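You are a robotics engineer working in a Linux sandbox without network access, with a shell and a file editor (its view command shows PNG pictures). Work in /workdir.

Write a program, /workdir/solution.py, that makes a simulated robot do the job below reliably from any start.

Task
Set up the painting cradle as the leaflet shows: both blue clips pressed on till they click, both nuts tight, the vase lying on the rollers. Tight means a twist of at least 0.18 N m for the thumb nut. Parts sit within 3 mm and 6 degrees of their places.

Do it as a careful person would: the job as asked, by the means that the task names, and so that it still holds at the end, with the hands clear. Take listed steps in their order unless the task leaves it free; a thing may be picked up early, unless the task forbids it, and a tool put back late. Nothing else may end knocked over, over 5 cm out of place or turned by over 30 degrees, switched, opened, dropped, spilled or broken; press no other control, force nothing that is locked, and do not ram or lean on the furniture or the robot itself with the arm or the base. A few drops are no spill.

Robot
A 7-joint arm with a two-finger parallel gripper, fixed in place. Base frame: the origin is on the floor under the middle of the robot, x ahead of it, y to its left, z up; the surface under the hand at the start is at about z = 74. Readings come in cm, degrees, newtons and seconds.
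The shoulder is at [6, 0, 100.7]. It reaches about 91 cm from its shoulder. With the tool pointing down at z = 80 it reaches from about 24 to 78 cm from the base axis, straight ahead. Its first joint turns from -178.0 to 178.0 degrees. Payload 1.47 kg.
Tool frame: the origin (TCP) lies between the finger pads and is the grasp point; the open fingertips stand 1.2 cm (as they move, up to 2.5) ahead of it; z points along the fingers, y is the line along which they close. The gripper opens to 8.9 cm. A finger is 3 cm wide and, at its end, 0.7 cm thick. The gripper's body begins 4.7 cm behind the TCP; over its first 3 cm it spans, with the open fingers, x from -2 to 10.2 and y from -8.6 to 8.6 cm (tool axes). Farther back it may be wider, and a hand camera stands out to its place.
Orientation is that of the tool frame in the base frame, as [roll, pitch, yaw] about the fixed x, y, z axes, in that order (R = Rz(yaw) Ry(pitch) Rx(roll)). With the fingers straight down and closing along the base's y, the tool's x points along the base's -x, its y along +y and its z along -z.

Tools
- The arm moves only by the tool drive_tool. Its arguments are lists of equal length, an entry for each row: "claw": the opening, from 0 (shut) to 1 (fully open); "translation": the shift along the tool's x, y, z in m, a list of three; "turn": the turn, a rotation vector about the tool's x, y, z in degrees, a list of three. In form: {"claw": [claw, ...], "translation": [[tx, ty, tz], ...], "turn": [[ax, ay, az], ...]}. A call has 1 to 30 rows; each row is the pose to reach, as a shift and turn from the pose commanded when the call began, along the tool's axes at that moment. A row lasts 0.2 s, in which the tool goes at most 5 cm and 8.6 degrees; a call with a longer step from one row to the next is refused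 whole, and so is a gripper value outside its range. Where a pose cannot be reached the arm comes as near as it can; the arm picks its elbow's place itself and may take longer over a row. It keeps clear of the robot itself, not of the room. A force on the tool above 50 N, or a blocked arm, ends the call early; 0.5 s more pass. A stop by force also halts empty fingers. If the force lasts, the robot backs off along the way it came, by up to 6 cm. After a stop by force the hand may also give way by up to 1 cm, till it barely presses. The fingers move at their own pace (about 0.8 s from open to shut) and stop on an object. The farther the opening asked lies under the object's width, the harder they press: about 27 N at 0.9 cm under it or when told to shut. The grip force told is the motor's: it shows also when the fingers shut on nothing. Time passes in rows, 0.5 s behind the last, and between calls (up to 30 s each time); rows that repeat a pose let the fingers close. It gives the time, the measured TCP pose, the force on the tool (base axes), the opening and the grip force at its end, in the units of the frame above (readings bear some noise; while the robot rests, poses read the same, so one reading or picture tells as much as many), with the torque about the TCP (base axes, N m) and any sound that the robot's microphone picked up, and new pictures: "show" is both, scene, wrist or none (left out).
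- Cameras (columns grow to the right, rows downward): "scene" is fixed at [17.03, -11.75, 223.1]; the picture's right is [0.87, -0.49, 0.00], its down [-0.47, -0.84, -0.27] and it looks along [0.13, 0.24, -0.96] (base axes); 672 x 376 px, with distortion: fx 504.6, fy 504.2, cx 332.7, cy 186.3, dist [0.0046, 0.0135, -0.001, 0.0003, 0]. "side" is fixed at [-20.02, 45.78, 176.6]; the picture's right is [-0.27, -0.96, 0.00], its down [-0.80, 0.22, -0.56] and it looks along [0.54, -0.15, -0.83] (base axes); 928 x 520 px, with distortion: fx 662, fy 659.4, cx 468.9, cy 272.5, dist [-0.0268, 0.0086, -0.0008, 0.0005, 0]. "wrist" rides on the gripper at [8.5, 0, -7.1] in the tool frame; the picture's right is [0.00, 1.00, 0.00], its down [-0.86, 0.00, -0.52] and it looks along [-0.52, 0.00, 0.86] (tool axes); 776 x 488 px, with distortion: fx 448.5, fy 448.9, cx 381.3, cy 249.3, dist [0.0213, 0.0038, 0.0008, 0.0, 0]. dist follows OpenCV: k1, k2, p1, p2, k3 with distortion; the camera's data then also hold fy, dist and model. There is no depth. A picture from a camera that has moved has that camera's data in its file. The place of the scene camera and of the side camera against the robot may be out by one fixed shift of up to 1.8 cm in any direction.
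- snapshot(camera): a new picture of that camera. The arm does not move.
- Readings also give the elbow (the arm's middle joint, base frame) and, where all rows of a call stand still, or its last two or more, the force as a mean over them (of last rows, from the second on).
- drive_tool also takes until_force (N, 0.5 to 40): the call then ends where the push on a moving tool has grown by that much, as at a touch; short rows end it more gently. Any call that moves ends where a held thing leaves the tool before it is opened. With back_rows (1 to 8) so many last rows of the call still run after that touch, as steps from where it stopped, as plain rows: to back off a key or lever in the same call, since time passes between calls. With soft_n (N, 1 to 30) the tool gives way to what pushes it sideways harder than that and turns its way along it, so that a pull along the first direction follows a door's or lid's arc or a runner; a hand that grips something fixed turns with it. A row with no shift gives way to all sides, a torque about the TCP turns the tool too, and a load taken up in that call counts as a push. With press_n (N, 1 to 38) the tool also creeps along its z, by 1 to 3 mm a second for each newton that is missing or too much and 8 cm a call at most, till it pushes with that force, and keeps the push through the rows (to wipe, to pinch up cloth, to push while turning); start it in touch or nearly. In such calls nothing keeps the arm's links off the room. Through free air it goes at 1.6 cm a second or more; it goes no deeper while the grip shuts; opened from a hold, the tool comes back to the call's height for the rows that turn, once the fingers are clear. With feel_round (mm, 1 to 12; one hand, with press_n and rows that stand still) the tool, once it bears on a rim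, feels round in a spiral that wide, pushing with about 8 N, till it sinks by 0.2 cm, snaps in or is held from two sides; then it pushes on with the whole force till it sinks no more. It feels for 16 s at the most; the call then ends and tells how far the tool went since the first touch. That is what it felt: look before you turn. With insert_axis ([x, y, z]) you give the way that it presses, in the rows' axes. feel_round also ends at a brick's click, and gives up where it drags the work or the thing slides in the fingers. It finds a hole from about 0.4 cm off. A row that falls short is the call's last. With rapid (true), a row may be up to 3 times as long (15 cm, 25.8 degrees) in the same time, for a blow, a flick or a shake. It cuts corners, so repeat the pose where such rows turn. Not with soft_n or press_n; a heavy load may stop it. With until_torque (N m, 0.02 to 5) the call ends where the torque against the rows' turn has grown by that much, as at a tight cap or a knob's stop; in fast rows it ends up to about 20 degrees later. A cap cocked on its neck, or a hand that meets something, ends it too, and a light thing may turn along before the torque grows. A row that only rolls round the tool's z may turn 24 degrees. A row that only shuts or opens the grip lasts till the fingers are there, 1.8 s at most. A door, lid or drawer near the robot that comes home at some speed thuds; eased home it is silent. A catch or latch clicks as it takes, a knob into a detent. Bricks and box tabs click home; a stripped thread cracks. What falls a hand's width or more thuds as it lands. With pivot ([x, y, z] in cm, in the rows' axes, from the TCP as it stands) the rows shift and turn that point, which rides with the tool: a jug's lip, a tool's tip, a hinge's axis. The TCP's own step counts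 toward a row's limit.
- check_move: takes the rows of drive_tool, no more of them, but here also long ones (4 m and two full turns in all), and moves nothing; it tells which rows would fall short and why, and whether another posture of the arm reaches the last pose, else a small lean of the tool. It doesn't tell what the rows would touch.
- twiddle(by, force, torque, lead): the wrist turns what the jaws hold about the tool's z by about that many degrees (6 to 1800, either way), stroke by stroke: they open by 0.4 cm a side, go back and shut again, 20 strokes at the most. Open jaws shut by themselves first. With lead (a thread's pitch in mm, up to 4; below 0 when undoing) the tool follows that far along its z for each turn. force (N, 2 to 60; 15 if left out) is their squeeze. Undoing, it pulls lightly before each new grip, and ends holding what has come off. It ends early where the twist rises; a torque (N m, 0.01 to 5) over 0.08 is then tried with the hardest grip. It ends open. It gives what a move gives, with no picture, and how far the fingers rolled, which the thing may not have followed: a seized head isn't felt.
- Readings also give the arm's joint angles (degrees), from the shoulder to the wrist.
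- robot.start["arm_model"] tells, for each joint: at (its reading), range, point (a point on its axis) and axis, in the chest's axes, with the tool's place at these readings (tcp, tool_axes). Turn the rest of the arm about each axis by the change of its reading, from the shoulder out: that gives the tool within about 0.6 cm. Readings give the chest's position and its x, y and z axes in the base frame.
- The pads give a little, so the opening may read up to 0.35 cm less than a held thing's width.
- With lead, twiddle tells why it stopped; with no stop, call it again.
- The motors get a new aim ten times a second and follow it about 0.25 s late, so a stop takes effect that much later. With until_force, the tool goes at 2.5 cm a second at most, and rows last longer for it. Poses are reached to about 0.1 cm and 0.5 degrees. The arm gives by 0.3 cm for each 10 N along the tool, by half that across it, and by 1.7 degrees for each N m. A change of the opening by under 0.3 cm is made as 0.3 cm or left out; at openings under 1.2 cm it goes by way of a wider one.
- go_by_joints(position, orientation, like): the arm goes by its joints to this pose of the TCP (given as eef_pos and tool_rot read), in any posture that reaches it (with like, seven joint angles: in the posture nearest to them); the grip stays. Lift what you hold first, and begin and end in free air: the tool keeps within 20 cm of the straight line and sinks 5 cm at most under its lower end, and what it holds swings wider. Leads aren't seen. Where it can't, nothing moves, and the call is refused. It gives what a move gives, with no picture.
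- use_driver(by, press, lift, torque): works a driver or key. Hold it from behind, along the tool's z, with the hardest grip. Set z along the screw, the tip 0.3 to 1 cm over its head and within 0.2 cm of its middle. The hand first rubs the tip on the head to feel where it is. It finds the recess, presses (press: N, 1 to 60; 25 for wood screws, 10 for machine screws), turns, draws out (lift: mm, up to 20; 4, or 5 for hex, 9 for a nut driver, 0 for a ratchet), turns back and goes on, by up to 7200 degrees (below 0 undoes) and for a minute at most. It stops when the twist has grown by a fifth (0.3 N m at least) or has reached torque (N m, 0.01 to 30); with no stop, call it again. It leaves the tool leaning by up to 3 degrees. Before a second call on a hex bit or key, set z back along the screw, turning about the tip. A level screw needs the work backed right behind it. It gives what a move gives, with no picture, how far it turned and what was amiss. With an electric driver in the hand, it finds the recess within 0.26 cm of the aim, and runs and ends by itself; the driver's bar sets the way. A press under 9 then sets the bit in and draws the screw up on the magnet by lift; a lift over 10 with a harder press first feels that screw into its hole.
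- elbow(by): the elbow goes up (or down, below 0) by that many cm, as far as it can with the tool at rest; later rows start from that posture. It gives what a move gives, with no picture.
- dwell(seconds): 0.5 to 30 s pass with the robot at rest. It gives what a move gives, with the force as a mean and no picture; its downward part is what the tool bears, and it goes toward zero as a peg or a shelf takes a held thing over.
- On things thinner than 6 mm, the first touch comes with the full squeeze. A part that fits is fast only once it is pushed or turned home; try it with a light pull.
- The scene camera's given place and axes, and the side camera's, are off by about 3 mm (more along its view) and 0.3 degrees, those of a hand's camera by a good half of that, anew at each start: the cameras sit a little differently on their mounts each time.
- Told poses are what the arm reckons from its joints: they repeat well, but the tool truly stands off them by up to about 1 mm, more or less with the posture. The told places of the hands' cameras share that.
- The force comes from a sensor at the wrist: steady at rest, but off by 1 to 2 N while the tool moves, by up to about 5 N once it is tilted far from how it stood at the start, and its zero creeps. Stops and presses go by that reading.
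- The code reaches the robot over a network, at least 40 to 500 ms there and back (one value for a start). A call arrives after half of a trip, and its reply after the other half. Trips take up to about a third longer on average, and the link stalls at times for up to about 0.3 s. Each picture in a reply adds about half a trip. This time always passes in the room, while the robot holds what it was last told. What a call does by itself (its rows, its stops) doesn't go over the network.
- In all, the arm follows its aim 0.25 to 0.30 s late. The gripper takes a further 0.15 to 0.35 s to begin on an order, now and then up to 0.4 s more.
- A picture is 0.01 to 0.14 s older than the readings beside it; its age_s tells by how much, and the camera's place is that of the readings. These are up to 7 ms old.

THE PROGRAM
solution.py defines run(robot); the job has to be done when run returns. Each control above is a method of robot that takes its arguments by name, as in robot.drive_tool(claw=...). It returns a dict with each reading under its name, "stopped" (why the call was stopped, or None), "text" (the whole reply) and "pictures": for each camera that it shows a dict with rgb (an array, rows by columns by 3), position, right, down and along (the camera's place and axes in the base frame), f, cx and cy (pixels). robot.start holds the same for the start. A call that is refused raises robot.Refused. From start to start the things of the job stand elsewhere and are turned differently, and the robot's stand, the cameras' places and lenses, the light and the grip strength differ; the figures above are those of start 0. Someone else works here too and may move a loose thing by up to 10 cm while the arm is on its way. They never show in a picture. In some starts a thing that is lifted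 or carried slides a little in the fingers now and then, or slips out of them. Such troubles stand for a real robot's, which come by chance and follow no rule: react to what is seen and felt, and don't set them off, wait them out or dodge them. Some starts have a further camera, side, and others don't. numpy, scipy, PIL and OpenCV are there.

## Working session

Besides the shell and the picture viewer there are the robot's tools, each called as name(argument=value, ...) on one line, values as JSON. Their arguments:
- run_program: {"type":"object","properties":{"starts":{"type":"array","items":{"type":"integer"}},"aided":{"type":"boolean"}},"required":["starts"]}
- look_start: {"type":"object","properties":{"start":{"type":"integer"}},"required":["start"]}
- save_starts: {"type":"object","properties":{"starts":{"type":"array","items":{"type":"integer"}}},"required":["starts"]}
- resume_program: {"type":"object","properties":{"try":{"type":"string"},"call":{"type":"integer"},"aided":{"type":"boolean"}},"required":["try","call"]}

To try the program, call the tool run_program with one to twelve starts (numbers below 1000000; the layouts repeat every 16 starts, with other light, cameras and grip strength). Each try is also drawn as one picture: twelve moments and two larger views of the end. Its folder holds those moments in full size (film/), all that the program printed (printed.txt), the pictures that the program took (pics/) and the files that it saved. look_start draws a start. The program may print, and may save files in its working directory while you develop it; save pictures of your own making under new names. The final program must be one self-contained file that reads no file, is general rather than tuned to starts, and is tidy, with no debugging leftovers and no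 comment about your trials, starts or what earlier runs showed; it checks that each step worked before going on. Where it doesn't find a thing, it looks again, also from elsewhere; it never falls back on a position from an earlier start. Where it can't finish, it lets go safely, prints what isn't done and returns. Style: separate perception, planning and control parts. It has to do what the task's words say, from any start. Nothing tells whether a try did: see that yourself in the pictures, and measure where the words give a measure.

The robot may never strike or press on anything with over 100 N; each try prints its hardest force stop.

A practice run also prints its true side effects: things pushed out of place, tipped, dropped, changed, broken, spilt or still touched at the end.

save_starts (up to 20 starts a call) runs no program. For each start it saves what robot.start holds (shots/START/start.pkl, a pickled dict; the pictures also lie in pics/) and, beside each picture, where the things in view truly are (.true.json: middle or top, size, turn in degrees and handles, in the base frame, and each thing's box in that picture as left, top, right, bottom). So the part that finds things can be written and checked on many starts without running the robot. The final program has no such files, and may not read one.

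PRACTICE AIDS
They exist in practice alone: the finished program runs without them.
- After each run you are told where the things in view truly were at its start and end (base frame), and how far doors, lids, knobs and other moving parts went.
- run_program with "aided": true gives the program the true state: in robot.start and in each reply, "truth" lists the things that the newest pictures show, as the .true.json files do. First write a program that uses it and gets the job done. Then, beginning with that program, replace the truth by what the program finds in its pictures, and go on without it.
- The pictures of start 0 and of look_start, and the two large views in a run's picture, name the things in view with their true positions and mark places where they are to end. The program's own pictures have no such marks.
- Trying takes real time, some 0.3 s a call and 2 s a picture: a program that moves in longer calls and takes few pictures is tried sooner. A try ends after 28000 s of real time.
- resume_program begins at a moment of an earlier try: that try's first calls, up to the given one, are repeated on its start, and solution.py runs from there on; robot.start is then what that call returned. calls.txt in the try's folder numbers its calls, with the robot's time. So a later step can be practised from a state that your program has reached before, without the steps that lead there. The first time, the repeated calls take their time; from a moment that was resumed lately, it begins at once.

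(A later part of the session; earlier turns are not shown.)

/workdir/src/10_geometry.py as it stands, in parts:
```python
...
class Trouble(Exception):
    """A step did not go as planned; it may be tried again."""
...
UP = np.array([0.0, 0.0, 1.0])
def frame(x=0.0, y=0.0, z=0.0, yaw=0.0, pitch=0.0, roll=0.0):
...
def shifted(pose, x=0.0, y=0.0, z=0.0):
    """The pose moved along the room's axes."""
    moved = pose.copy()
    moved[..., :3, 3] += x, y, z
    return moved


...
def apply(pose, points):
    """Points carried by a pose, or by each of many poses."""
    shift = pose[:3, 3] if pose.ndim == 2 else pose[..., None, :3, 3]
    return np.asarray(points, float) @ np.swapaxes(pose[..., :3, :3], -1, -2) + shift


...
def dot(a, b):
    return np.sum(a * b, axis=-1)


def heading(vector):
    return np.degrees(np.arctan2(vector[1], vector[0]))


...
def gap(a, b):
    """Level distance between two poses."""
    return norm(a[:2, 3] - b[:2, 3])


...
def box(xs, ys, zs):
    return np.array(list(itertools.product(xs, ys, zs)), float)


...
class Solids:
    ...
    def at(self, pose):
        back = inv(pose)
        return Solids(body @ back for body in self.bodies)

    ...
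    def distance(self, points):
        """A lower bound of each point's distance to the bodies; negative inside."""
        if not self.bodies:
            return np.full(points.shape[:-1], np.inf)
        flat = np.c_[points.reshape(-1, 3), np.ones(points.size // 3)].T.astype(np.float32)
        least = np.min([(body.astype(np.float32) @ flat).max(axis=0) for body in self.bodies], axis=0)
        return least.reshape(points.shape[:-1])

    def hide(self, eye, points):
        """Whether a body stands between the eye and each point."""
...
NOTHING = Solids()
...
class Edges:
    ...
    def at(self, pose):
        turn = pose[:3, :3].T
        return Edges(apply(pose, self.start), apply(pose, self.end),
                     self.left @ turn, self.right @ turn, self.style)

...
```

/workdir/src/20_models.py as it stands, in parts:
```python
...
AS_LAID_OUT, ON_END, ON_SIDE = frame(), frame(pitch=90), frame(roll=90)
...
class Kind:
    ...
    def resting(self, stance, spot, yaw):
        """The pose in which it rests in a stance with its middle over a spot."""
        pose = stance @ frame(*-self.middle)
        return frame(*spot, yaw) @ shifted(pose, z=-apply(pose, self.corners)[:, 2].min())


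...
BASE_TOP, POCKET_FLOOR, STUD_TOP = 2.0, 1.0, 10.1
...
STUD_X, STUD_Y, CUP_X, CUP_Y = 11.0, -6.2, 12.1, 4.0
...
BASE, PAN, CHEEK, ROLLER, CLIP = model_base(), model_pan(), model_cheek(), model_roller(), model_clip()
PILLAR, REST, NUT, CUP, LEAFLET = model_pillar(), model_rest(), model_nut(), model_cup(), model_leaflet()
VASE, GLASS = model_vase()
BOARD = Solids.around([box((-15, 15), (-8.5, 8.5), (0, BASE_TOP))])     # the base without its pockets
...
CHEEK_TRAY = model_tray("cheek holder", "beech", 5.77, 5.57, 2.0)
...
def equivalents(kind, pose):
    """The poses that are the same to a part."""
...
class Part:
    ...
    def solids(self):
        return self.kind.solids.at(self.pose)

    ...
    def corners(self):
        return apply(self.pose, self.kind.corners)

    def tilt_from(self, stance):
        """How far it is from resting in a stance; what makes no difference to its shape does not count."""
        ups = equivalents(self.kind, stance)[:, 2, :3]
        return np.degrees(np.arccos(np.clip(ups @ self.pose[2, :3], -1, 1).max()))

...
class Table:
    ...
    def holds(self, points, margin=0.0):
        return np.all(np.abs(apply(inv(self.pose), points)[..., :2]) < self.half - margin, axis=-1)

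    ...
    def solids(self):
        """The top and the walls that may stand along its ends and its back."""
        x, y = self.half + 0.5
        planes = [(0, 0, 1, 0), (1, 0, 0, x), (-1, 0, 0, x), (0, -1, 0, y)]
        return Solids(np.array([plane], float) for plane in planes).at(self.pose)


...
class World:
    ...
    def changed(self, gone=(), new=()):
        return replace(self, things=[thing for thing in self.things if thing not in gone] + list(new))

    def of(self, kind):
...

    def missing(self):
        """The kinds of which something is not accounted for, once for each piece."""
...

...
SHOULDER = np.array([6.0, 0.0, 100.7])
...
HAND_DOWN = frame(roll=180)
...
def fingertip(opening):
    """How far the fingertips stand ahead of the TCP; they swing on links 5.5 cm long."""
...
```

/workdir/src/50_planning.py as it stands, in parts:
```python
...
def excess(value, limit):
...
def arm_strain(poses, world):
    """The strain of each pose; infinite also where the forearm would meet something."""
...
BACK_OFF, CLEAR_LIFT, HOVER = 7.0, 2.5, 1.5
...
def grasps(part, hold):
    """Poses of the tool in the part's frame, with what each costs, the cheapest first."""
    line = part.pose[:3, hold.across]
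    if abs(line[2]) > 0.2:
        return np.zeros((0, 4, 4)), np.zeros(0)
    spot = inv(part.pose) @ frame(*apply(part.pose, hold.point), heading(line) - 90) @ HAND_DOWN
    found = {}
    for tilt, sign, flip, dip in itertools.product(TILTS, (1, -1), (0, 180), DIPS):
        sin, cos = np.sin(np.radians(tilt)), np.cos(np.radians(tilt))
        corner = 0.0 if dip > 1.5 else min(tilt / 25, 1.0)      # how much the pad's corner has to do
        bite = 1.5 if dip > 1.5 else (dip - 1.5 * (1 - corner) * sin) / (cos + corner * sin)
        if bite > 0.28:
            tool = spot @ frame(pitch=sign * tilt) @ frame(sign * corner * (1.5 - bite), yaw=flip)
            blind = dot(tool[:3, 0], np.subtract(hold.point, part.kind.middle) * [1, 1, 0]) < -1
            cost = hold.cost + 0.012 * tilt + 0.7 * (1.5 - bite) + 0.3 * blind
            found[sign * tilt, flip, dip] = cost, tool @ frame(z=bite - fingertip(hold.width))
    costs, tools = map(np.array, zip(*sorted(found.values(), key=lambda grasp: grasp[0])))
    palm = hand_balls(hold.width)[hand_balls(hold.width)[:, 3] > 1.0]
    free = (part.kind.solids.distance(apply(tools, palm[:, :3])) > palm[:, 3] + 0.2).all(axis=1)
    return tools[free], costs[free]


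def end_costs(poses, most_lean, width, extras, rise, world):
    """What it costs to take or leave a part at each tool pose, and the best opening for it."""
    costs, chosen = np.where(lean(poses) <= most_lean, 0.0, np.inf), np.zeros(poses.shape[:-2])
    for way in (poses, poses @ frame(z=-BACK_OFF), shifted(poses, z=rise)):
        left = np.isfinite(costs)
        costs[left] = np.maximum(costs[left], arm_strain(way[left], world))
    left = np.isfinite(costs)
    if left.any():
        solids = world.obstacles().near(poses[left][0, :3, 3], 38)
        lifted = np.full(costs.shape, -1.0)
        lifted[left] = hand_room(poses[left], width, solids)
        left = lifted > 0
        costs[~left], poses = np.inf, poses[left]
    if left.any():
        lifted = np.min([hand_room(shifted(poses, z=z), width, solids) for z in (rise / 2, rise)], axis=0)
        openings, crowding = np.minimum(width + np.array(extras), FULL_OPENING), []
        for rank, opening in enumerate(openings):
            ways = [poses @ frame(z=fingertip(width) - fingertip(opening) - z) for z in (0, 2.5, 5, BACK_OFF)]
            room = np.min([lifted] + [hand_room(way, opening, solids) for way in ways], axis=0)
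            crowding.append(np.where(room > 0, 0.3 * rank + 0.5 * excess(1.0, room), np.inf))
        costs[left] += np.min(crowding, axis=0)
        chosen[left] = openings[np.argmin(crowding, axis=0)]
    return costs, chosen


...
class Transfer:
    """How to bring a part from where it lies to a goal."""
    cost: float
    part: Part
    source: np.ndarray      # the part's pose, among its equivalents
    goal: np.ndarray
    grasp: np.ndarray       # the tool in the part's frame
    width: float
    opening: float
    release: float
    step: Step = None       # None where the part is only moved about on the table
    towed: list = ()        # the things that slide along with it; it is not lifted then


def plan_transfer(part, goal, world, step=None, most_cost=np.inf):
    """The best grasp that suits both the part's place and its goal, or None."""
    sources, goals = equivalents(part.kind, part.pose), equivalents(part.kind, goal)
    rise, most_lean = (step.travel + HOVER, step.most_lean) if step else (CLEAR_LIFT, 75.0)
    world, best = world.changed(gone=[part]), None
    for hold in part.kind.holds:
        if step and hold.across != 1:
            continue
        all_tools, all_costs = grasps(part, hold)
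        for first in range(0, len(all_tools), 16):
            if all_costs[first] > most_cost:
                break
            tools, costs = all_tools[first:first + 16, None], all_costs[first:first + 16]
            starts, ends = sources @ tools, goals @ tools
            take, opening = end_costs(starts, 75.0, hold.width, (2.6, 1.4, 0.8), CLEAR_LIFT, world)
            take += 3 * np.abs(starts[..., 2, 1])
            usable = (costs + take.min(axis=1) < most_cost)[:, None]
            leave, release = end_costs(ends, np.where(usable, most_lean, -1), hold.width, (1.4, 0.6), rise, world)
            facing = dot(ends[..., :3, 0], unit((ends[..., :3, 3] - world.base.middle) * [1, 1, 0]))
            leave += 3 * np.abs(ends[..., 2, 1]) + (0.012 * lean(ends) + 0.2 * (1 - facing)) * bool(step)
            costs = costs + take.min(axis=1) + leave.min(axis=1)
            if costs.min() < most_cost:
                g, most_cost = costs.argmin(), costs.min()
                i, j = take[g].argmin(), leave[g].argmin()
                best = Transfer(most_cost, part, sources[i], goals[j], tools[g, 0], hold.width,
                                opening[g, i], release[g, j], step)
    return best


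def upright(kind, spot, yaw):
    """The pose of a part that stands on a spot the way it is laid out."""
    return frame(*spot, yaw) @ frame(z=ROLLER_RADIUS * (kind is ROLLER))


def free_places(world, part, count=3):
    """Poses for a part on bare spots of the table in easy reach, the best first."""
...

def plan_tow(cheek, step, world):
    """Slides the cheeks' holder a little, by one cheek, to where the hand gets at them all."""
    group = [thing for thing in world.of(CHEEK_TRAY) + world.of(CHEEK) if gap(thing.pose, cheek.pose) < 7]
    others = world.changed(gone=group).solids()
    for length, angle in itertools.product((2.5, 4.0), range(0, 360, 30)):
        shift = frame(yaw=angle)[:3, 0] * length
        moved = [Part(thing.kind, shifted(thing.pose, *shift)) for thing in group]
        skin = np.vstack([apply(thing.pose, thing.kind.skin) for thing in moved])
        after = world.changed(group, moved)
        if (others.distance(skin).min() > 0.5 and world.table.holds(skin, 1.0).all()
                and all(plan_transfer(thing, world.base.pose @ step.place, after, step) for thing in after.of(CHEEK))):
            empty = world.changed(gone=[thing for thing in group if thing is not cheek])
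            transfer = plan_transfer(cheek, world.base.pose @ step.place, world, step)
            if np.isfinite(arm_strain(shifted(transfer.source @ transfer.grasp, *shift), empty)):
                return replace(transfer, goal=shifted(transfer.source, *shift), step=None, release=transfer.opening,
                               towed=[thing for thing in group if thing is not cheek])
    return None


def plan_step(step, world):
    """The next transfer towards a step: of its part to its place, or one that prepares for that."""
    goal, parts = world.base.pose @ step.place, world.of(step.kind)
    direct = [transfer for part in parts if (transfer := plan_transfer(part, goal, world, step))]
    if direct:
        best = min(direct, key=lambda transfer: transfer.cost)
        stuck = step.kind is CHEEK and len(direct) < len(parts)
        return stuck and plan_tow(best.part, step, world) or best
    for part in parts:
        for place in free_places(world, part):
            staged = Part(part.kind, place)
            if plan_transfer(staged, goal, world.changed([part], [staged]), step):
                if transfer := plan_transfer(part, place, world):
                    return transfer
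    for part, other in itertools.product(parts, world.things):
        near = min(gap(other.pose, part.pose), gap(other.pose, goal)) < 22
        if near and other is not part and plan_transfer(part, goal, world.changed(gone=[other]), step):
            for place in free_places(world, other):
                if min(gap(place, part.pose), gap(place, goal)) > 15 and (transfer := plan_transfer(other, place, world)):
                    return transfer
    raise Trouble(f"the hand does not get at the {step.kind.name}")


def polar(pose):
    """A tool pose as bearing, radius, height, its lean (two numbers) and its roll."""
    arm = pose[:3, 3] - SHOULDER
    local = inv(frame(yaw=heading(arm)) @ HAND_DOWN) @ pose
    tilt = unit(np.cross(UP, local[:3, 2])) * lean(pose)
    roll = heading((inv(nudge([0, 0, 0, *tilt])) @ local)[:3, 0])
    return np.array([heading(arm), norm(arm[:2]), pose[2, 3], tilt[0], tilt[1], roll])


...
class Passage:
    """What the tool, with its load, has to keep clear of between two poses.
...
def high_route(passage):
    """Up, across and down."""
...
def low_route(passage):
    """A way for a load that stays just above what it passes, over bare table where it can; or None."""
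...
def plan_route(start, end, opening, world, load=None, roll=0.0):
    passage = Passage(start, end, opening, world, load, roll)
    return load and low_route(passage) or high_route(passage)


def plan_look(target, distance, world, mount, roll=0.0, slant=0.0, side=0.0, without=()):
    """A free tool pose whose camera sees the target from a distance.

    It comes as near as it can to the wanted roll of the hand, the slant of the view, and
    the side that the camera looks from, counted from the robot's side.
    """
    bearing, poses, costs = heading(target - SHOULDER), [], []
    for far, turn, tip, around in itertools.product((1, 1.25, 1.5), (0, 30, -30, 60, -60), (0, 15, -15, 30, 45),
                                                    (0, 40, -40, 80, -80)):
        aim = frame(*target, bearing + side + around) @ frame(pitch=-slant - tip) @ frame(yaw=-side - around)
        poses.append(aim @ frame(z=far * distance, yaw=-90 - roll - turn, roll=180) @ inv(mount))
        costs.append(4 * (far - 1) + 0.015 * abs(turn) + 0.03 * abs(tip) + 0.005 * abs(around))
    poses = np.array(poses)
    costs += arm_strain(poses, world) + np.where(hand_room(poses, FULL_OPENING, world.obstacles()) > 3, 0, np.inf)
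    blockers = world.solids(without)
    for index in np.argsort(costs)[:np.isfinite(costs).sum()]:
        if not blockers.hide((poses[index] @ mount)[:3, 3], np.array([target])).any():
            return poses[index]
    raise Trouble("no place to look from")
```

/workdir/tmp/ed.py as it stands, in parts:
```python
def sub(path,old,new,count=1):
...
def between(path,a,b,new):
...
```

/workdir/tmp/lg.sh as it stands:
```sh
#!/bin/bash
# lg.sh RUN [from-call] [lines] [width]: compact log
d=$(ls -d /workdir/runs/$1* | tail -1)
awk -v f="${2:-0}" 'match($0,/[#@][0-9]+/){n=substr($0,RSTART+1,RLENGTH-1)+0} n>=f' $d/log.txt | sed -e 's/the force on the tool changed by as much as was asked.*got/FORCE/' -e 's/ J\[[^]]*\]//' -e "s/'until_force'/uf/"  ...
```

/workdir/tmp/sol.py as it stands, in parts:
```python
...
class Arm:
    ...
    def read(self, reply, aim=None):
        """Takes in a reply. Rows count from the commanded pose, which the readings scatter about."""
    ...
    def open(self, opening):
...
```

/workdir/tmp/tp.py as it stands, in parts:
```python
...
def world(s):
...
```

```bash
cd /workdir; grep -h -A8 "twidd" runs/018*/log.txt | sed -e 's/ J\[[^]]*\]//' | grep -E "twidd|SHORT" | cut -c1-420 | head -5; grep -h "sight vase\|check vase\|check rest pillar\|check keeper\|check thumb\|check drip\|check brush\|check hand\|check rubber\|check slotted" runs/018*/log.txt runs/019*/log.txt | awk '{k=$2" "$3; for(i=1;i<=NF;i++) if($i ~ /^s[01]\./) a[k]=a[k]" "substr($i,2)} END{for(k in a) print k, a[k]}'
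```

```text
  #211 twidd 0 {'by': 1080,'lead': 1.0,'torque': 0.3} t516 p[30.2,34.54,86.13] r[179.8,0.3,-41.0] F[-0.7,0.9,0.1] w3.89 g0.1 fingers rolled: 1080.0 | strokes: 7
  #212 twidd 0 {'by': 1080,'lead': 1.0,'torque': 0.3} t579 p[30.25,34.57,85.93] r[-179.5,0.5,-101.1] F[-0.4,0.7,0.0] w3.89 g0.0 fingers rolled: 960.0 | strokes: 6
  #213 twidd 0 {'by': 1080,'lead': 1.0,'torque': 0.3} t605 p[30.23,34.48,85.83] r[-179.4,0.0,-24.4] F[-0.2,0.8,-0.1] w3.96 g0.0 fingers rolled: 125.0 | strokes: 3 | stopped: the twist at the wrist rose to the torque asked for
    @213 tighten SHORT [-0.02  0.05 -0.03] None
  #229 twidd 0 {'by': 1080,'lead': 1.0,'torque': 0.3} t695 p[45.83,18.94,86.14] r[179.9,-0.2,-124.4] F[-0.3,0.7,-0.2] w3.89 g0.0 fingers rolled: 980.0 | strokes: 6
check thumb  0.71 0.94 0.94 0.94 0.95 0.93 0.97 0.78
sight vase  0.68 0.67 0.74
check brush  0.67 0.67 0.64 0.60
check slotted  0.76 0.81 0.74 0.84 0.72 0.75 0.76 0.72 0.75 0.67 0.74 0.71 0.78
check keeper  0.97 0.97 0.90 0.89 0.94 0.95 0.94 0.71 0.89 0.79 0.92
check rubber  0.91 0.91 0.90 0.89 0.88 0.86 0.90 0.82 0.84 0.90 0.95 0.89
check hand  0.78 0.80 0.65 0.83
check drip  0.72 0.80 0.84 0.74 0.82 0.85 0.75 0.78 0.76
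check vase  0.62 0.63 0.68
check rest  0.96 0.96 0.92 0.86 0.93 0.93 0.87 0.91 0.93
```

```bash
cd /workdir; cat runs/018*/log.txt runs/019*/log.txt runs/020*/log.txt | awk '/^> take/{n=0} / sight /{n++; k=n" "$3" "$4; sub(/ s[01]\..*/,"",k); for(i=1;i<=NF;i++) if($i ~ /^s[01]\./) a[k]=a[k]" "substr($i,4)} / take .* s[01]\./{k="g "$3" "$4; for(i=1;i<=NF;i++) if($i ~ /^s[01]\./) a[k]=a[k]" "substr($i,4)} / put cradle/{k="base"; for(i=1;i<=NF;i++) if($i ~ /^s[01]\./) a[k]=a[k]" "substr($i,4)} END{for(k in a) print k":", a[k]}' | sort | cut -c1-260; tmp/lg.sh 019_start1 84 12 170; tmp/lg.sh 019_start1 244 8 170
```

```text
1 brush cup:  66 70 66 79 46 68 61 61 72
1 drip pan:  75 88 75 79 77 88 75 78 76 91 91 91 92 91 88 81 77 76 85
1 hand rest:  79 72 77 80 66 81 71
1 keeper clip:  99 99 98 99 99 97 96 99 96 00 00 00 00 99 99 00 92 99 97
1 rest pillar:  93 93 93 06 93 04 05 00 93 00 93 92 91 89 90 95 95 92
1 rubber roller:  89 87 90 90 91 89 91 90 91 90 89 89 91 85 88 85 89
1 slotted cheek:  83 85 79 47 45 41 49 45 52 46 73 66 73 72 69 73 70 71 72 72 68 79 78 75 79 75 66 73 70 74 72 67 70 76 64 19 76 75 78 75
1 thumb nut:  87 88 93 83 88 96 00 90 92 92 81 74 92
1 vase:  68 67 74 00 00 71 73
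2 brush cup:  66 73 80 77 59 71 52 75 54
2 drip pan:  56 69 15 51 66 64 66 63 63 65 64 07 65 64 85 70 52 65 70
2 hand rest:  66 61 66 52 64 58 51
2 keeper clip:  91 84 93 02 96 99 95 93 96 95 98 92 88 88 20 82 94 82
2 rest pillar:  82 79 81 80 84 85 81 78 82 83 82 77 88 81
2 rubber roller:  87 87 84 84 12 88 89 82 84 82 97 90 86 84 78 74 87
2 slotted cheek:  68 64 65 49 46 41 47 46 41 44 66 64 64 63 69 64 68 67 56 57 66 68 66 62 53 54 57 72 66 64 68 63 71 73 54 64 67 69 70
2 thumb nut:  74 64 77 86 77 91 89 90 82 80 79 63 83
base:  89 82 80 00 99 81 91 88 93 80 88 91 97 00 75 95 94 94 87 86 86 95 93 87 80 70 75 91 90 95 97 83 88 94 95 79 94 91 94 00 97 98 83 95 98 86 97 99 80 80 87 71 58 92 83 91 00 74 67 66 66 56 67 68 68 68 67 65 73 84 80 55 95 95 70 82 98 86 78 92 77 97 95 75 9
g brush cup:  48 76 74 73 60 59 60 76 50
g drip pan:  51 67 48 58 68 60 65 62 65 70 58 70 73 69 55 60 70
g hand rest:  66 59 66 48 61 60 73
g keeper clip:  84 91 81 83 95 83 85 89 91 90 89 83 83 67 88 81
g rest pillar:  76 78 72 74 75 37 73 72 76 76 78 74 76 74
g rubber roller:  78 80 77 78 81 84 77 79 79 96 86 77 81 76 61 80
g slotted cheek:  73 69 63 58 60 52 63 69 71 65 63 53 51 63 53 50 62 69 68 68 63 00 64 73 72
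g thumb nut:  73 45 69 68 62 75 83 65 65 80 62 52 79
    @84 check slotted cheek s0.75 d[-0.    0.04 -0.   -0.    0.   -0.03] err[0.06 0.07 0.07] -0.0 tilt0
> take @84 rubber roller cost1.0 lean0/0 open5.4/4.2
  #85 d22  t194 p[16.0,42.26,83.88] r[-179.7,0.1,127.5] F[0.5,0.2,0.0] w5.44 g0.1 
    @86 sight rubber roller s0.91 d[ 0.01  0.08 -0.    0.    0.   -0.08] err[0.04 0.06 0.07] 0.3 tilt0
  #87 d2  t195 p[16.01,42.36,82.86] r[-179.8,0.1,127.5] F[0.7,0.1,0.1] w5.44 g0.0 
  #88 d21 {uf: 8} t200 p[16.04,42.37,76.82] r[-179.8,0.1,127.5] F[0.5,-0.1,0.0] w5.44 g0.1 
    @89 NEWPLACE rubber roller [18.7, 40.7, 75.4] yaw128.0 tilt8
    @89 sight rubber roller s0.12 d[ 0.13  0.09  0.    0.    0.   -0.24] err[-2.54  1.75  0.07] -0.9 tilt8
  #90 d1  t201 p[16.04,42.37,76.83] r[-179.8,0.1,127.5] F[0.4,0.0,0.0] w5.44 g0.0 
  #91 d6  t203 p[15.99,42.21,83.81] r[-179.8,0.1,127.5] F[0.5,0.0,-0.3] w5.44 g0.2 
! take @91 Trouble: the rubber roller has moved
!! rubber roller: the rubber roller has moved
  #244 d1  t667 p[66.79,13.33,77.43] r[179.8,-20.2,12.5] F[0.5,0.2,-0.2] w3.96 g0.0 
  #245 d6  t668 p[64.32,12.76,84.0] r[179.8,-20.2,12.5] F[0.7,0.4,-0.2] w3.96 g0.1 
> take @245 thumb nut cost1.4 lean0/0 open5.1/3.9
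  #246 d12  t672 p[66.43,13.18,83.72] r[-179.9,0.1,12.1] F[0.5,0.0,0.1] w5.16 g0.1 
    @247 NEWPLACE thumb nut [66.6, 13.2, 74.9] yaw87.0 tilt0
    @247 sight thumb nut s0.88 d[ 0.16  0.   -0.    0.    0.    0.  ] err[0.08 0.05 0.07] -0.0 tilt0
  #248 d2  t674 p[66.67,13.23,82.75] r[-179.8,0.1,12.1] F[0.4,-0.2,0.0] w5.16 g0.0 
  #249 d20 {uf: 8} t678 p[66.66,13.25,76.75] r[-179.9,0.1,12.1] F[0.5,0.0,0.0] w5.16 g0.2 
```

```bash
cd /workdir/tmp; cat ed.py; cat > e1.py <<'EOF'
from ed import *
P='50_planning.py'
sub(P,'''    line = part.pose[:3, hold.across]
    if abs(line[2]) > 0.2:
        return np.zeros((0, 4, 4)), np.zeros(0)
    spot = inv(part.pose) @ frame(*apply(part.pose, hold.point), heading(line) - 90) @ HAND_DOWN
    found = {}
''','''    poses = equivalents(part.kind, part.pose) if part.kind.axis is not None else part.pose[None]
    pose = poses[np.argmin(np.abs(poses[:, 2, hold.across]) - 0.1 * poses[:, 2] @ [*hold.point, 1])]
    line = pose[:3, hold.across]
    if abs(line[2]) > 0.72:
        return np.zeros((0, 4, 4)), np.zeros(0)
    spot = frame(*apply(pose, hold.point), heading(line) - 90, roll=np.degrees(np.arcsin(line[2])))
    spot, found = inv(pose) @ spot @ HAND_DOWN, {}
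''')
sub(P,'''    for way in (poses, poses @ frame(z=-BACK_OFF), shifted(poses, z=rise)):
        left = np.isfinite(costs)
        costs[left] = np.maximum(costs[left], arm_strain(way[left], world))
''','''    for way in (poses, poses @ frame(z=-BACK_OFF), shifted(poses, z=rise)):
        left = np.isfinite(costs)
        costs[left] = np.maximum(costs[left], arm_strain(way[left], world))
    for failed in world.failed:
        alike = dot(poses[..., :3, :3], failed[:3, :3]).min(axis=-1) > np.cos(np.radians(20))
        costs += 1.0 * (alike & (norm(poses[..., :3, 3] - failed[:3, 3], axis=-1) < 2))
''')
sub(P,'''    release: float
    step: Step = None ''','''    release: float
    lift: float             # how far it has to go straight up to be free
    step: Step = None ''')
sub(P,'''def plan_transfer(part, goal, world, step=None, most_cost=np.inf):''','''def lift_needed(part, world):
    """How far a part has to go straight up: a little, or right off the stud that it hangs on."""
    tips = apply(world.base.pose, [(x, STUD_Y, STUD_TOP) for x in (-STUD_X, STUD_X)])
    if any(part.solids.hide(tip + 5 * UP, (tip - STUD_TOP * UP)[None])[0] for tip in tips):
        return max(CLEAR_LIFT, tips[0, 2] + HOVER - part.corners[:, 2].min())
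    return CLEAR_LIFT


def plan_transfer(part, goal, world, step=None, most_cost=np.inf):''')
sub(P,'''    world, best = world.changed(gone=[part]), None
''','''    world, lift, best = world.changed(gone=[part]), lift_needed(part, world), None
''')
sub(P,"(2.6, 1.4, 0.8), CLEAR_LIFT, world)","(2.6, 1.4, 0.8), lift, world)")
sub(P,"opening[g, i], release[g, j], step)","opening[g, i], release[g, j], lift, step)")
between(P,'def upright(kind','def plan_tow(','''def free_places(world, part, stance, count=3):
    """Poses for a part in a stance on bare spots of the table in easy reach, the best first."""
    xs, ys = (np.arange(-half, half, 2.0) for half in world.table.half)
    spots, kind = apply(world.table.pose, box(xs, ys, [0.0])), part.kind
    radius = norm(spots[:, :2] - SHOULDER[:2], axis=1)
    size = np.abs(apply(stance, kind.corners - kind.middle)[:, :2]).max()
    room = world.solids().distance(spots + 0.5 * UP) - size
    tall = sum((thing.solids for thing in world.of(LEAFLET) + world.of(VASE)), NOTHING).distance(spots + 9 * UP)
    costs = 0.5 * norm(spots - part.middle, axis=1) + 8 * excess(6, room) + 4 * excess(14, tall) + 3 * excess(radius, 62)
    costs[~world.table.holds(spots, size + 5) | (radius < 32) | (room < 1.5)] = np.inf
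    turns = (0, 45, -45, 90, 180, 135, -135, -90)[:8 if stance is not AS_LAID_OUT else 1 if kind.axis == 2 else 4]
    for _ in range(count):
        if np.isfinite(costs.min()):
            spot = spots[costs.argmin()]
            costs[norm(spots - spot, axis=1) < 8] = np.inf
            yield [kind.resting(stance, spot, heading(spot - SHOULDER) + turn) for turn in turns]


def cheapest(part, places, world):
    """The best transfer of a part to any of some places, or None."""
    best = None
    for place in places:
        best = plan_transfer(part, place, world, most_cost=best.cost if best else np.inf) or best
    return best


def plan_setting_down(transfer, pose, world):
    """Turns a transfer whose part is held at this pose into one to a bare spot."""
    part = Part(transfer.part.kind, pose)
    for stance in part.kind.stances:
        for places in free_places(world, part, stance, 6):
            goals = np.concatenate([equivalents(part.kind, place) for place in places])
            ends = goals @ transfer.grasp
            costs, releases = end_costs(ends, 75.0, transfer.width, (1.4, 0.6), CLEAR_LIFT, world)
            best = np.argmin(costs + 3 * np.abs(ends[:, 2, 1]))
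            if np.isfinite(costs[best]):
                return replace(transfer, goal=goals[best], release=releases[best], step=None, towed=())
    raise Trouble(f"no bare spot for the {part.kind.name}")


def plan_regrasp(part, step, world):
    """Brings a part to a spot from where it can go to its place, or at least into a handier stance."""
    goal = world.base.pose @ step.place
    if not plan_transfer(part, part.pose, world):
        return None
    for stance in part.kind.stances:
        for places in free_places(world, part, stance):
            if stance is AS_LAID_OUT:
                staged = (Part(part.kind, place) for place in places)
                places = [new.pose for new in staged if plan_transfer(new, goal, world.changed([part], [new]), step)]
            if transfer := cheapest(part, places, world):
                return transfer
    return None


def plan_removal(part, world, keep_off=()):
    """Takes a part that is in the way to a bare spot, well away from some poses."""
    for stance in part.kind.stances:
        for places in free_places(world, part, stance, 5):
            if all(gap(places[0], pose) > 15 for pose in keep_off) and (transfer := cheapest(part, places, world)):
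                return transfer
    return None


''')
between(P,'def plan_step(','def polar(','''def plan_step(step, world):
    """The next transfer towards a step: of its part to its place, or one that prepares for that."""
    board = BOARD.at(world.base.pose)
    strays = [thing for thing in world.things
              if thing.kind.holds and board.distance(thing.middle * [1, 1, 0] + world.base.pose[2, 3] * UP) < 0.5]
    for stray in strays:
        if stray.kind is not step.kind and (transfer := plan_removal(stray, world)):
            return transfer
    goal = world.base.pose @ step.place
    parts = [stray for stray in strays if stray.kind is step.kind] or world.of(step.kind)
    direct = [transfer for part in parts if (transfer := plan_transfer(part, goal, world, step))]
    if direct:
        best = min(direct, key=lambda transfer: transfer.cost)
        stuck = step.kind is CHEEK and len(direct) < len(parts)
        return stuck and plan_tow(best.part, step, world) or best
    for part in parts:
        if transfer := plan_regrasp(part, step, world):
            return transfer
    for part, other in itertools.product(parts, world.things):
        if other.kind.holds and other is not part and min(gap(other.pose, part.pose), gap(other.pose, goal)) < 22:
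            cleared = world.changed(gone=[other])
            if plan_transfer(part, goal, cleared, step) or plan_regrasp(part, step, cleared):
                if transfer := plan_removal(other, world, [part.pose, goal]):
                    return transfer
    raise Trouble(f"the hand does not get at the {step.kind.name}")


''')
sub(P,'''    group = [thing for thing in world.of(CHEEK_TRAY) + world.of(CHEEK) if gap(thing.pose, cheek.pose) < 7]
''','''    group = [thing for thing in world.of(CHEEK_TRAY) + world.of(CHEEK) if gap(thing.pose, cheek.pose) < 7]
    if len(group) < 3 or any(thing.tilt_from(AS_LAID_OUT) > 5 for thing in group):
        return None
''')
sub(P,'''    passage = Passage(start, end, opening, world, load, roll)
    return load and low_route(passage) or high_route(passage)
''','''    """A load goes low, so that it has not far to fall, if all else on the table is accounted for."""
    passage = Passage(start, end, opening, world, load, roll)
    return load and len(world.missing()) <= 1 and low_route(passage) or high_route(passage)
''')
sub(P,"roll=0.0, slant=0.0, side=0.0, without=()):","roll=0.0, slant=0.0, side=0.0):")
s=open('../src/'+P).read()
i=s.index('    blockers = world.solids(without)\n    for index in np.argsort(costs)')
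s=s[:i]+'''    if not np.isfinite(costs.min()):
        raise Trouble("no place to look from")
    return poses[costs.argmin()]


def plan_press(clip, world):
    """The tool's pose at which the tips of the shut fingers touch the middle of a clip's top."""
    top = shifted(equivalents(CLIP, clip.pose), z=CLIP.corners[:, 2].max() + fingertip(0)) @ HAND_DOWN
    return top[np.argmin(arm_strain(top, world))]
'''
open('../src/'+P,'w').write(s)
EOF
python e1.py
```

```text
def sub(path,old,new,count=1):
    p='/workdir/src/'+path if not path.startswith('/') else path; s=open(p).read()
    assert s.count(old)>=1,('missing',old[:60]); assert count!=1 or s.count(old)==1,('many',old[:60])
    open(p,'w').write(s.replace(old,new))
def between(path,a,b,new):
    p='/workdir/src/'+path if not path.startswith('/') else path; s=open(p).read(); i=s.index(a); j=s.index(b,i+1) if b else len(s)
    open(p,'w').write(s[:i]+new+s[j:])
```

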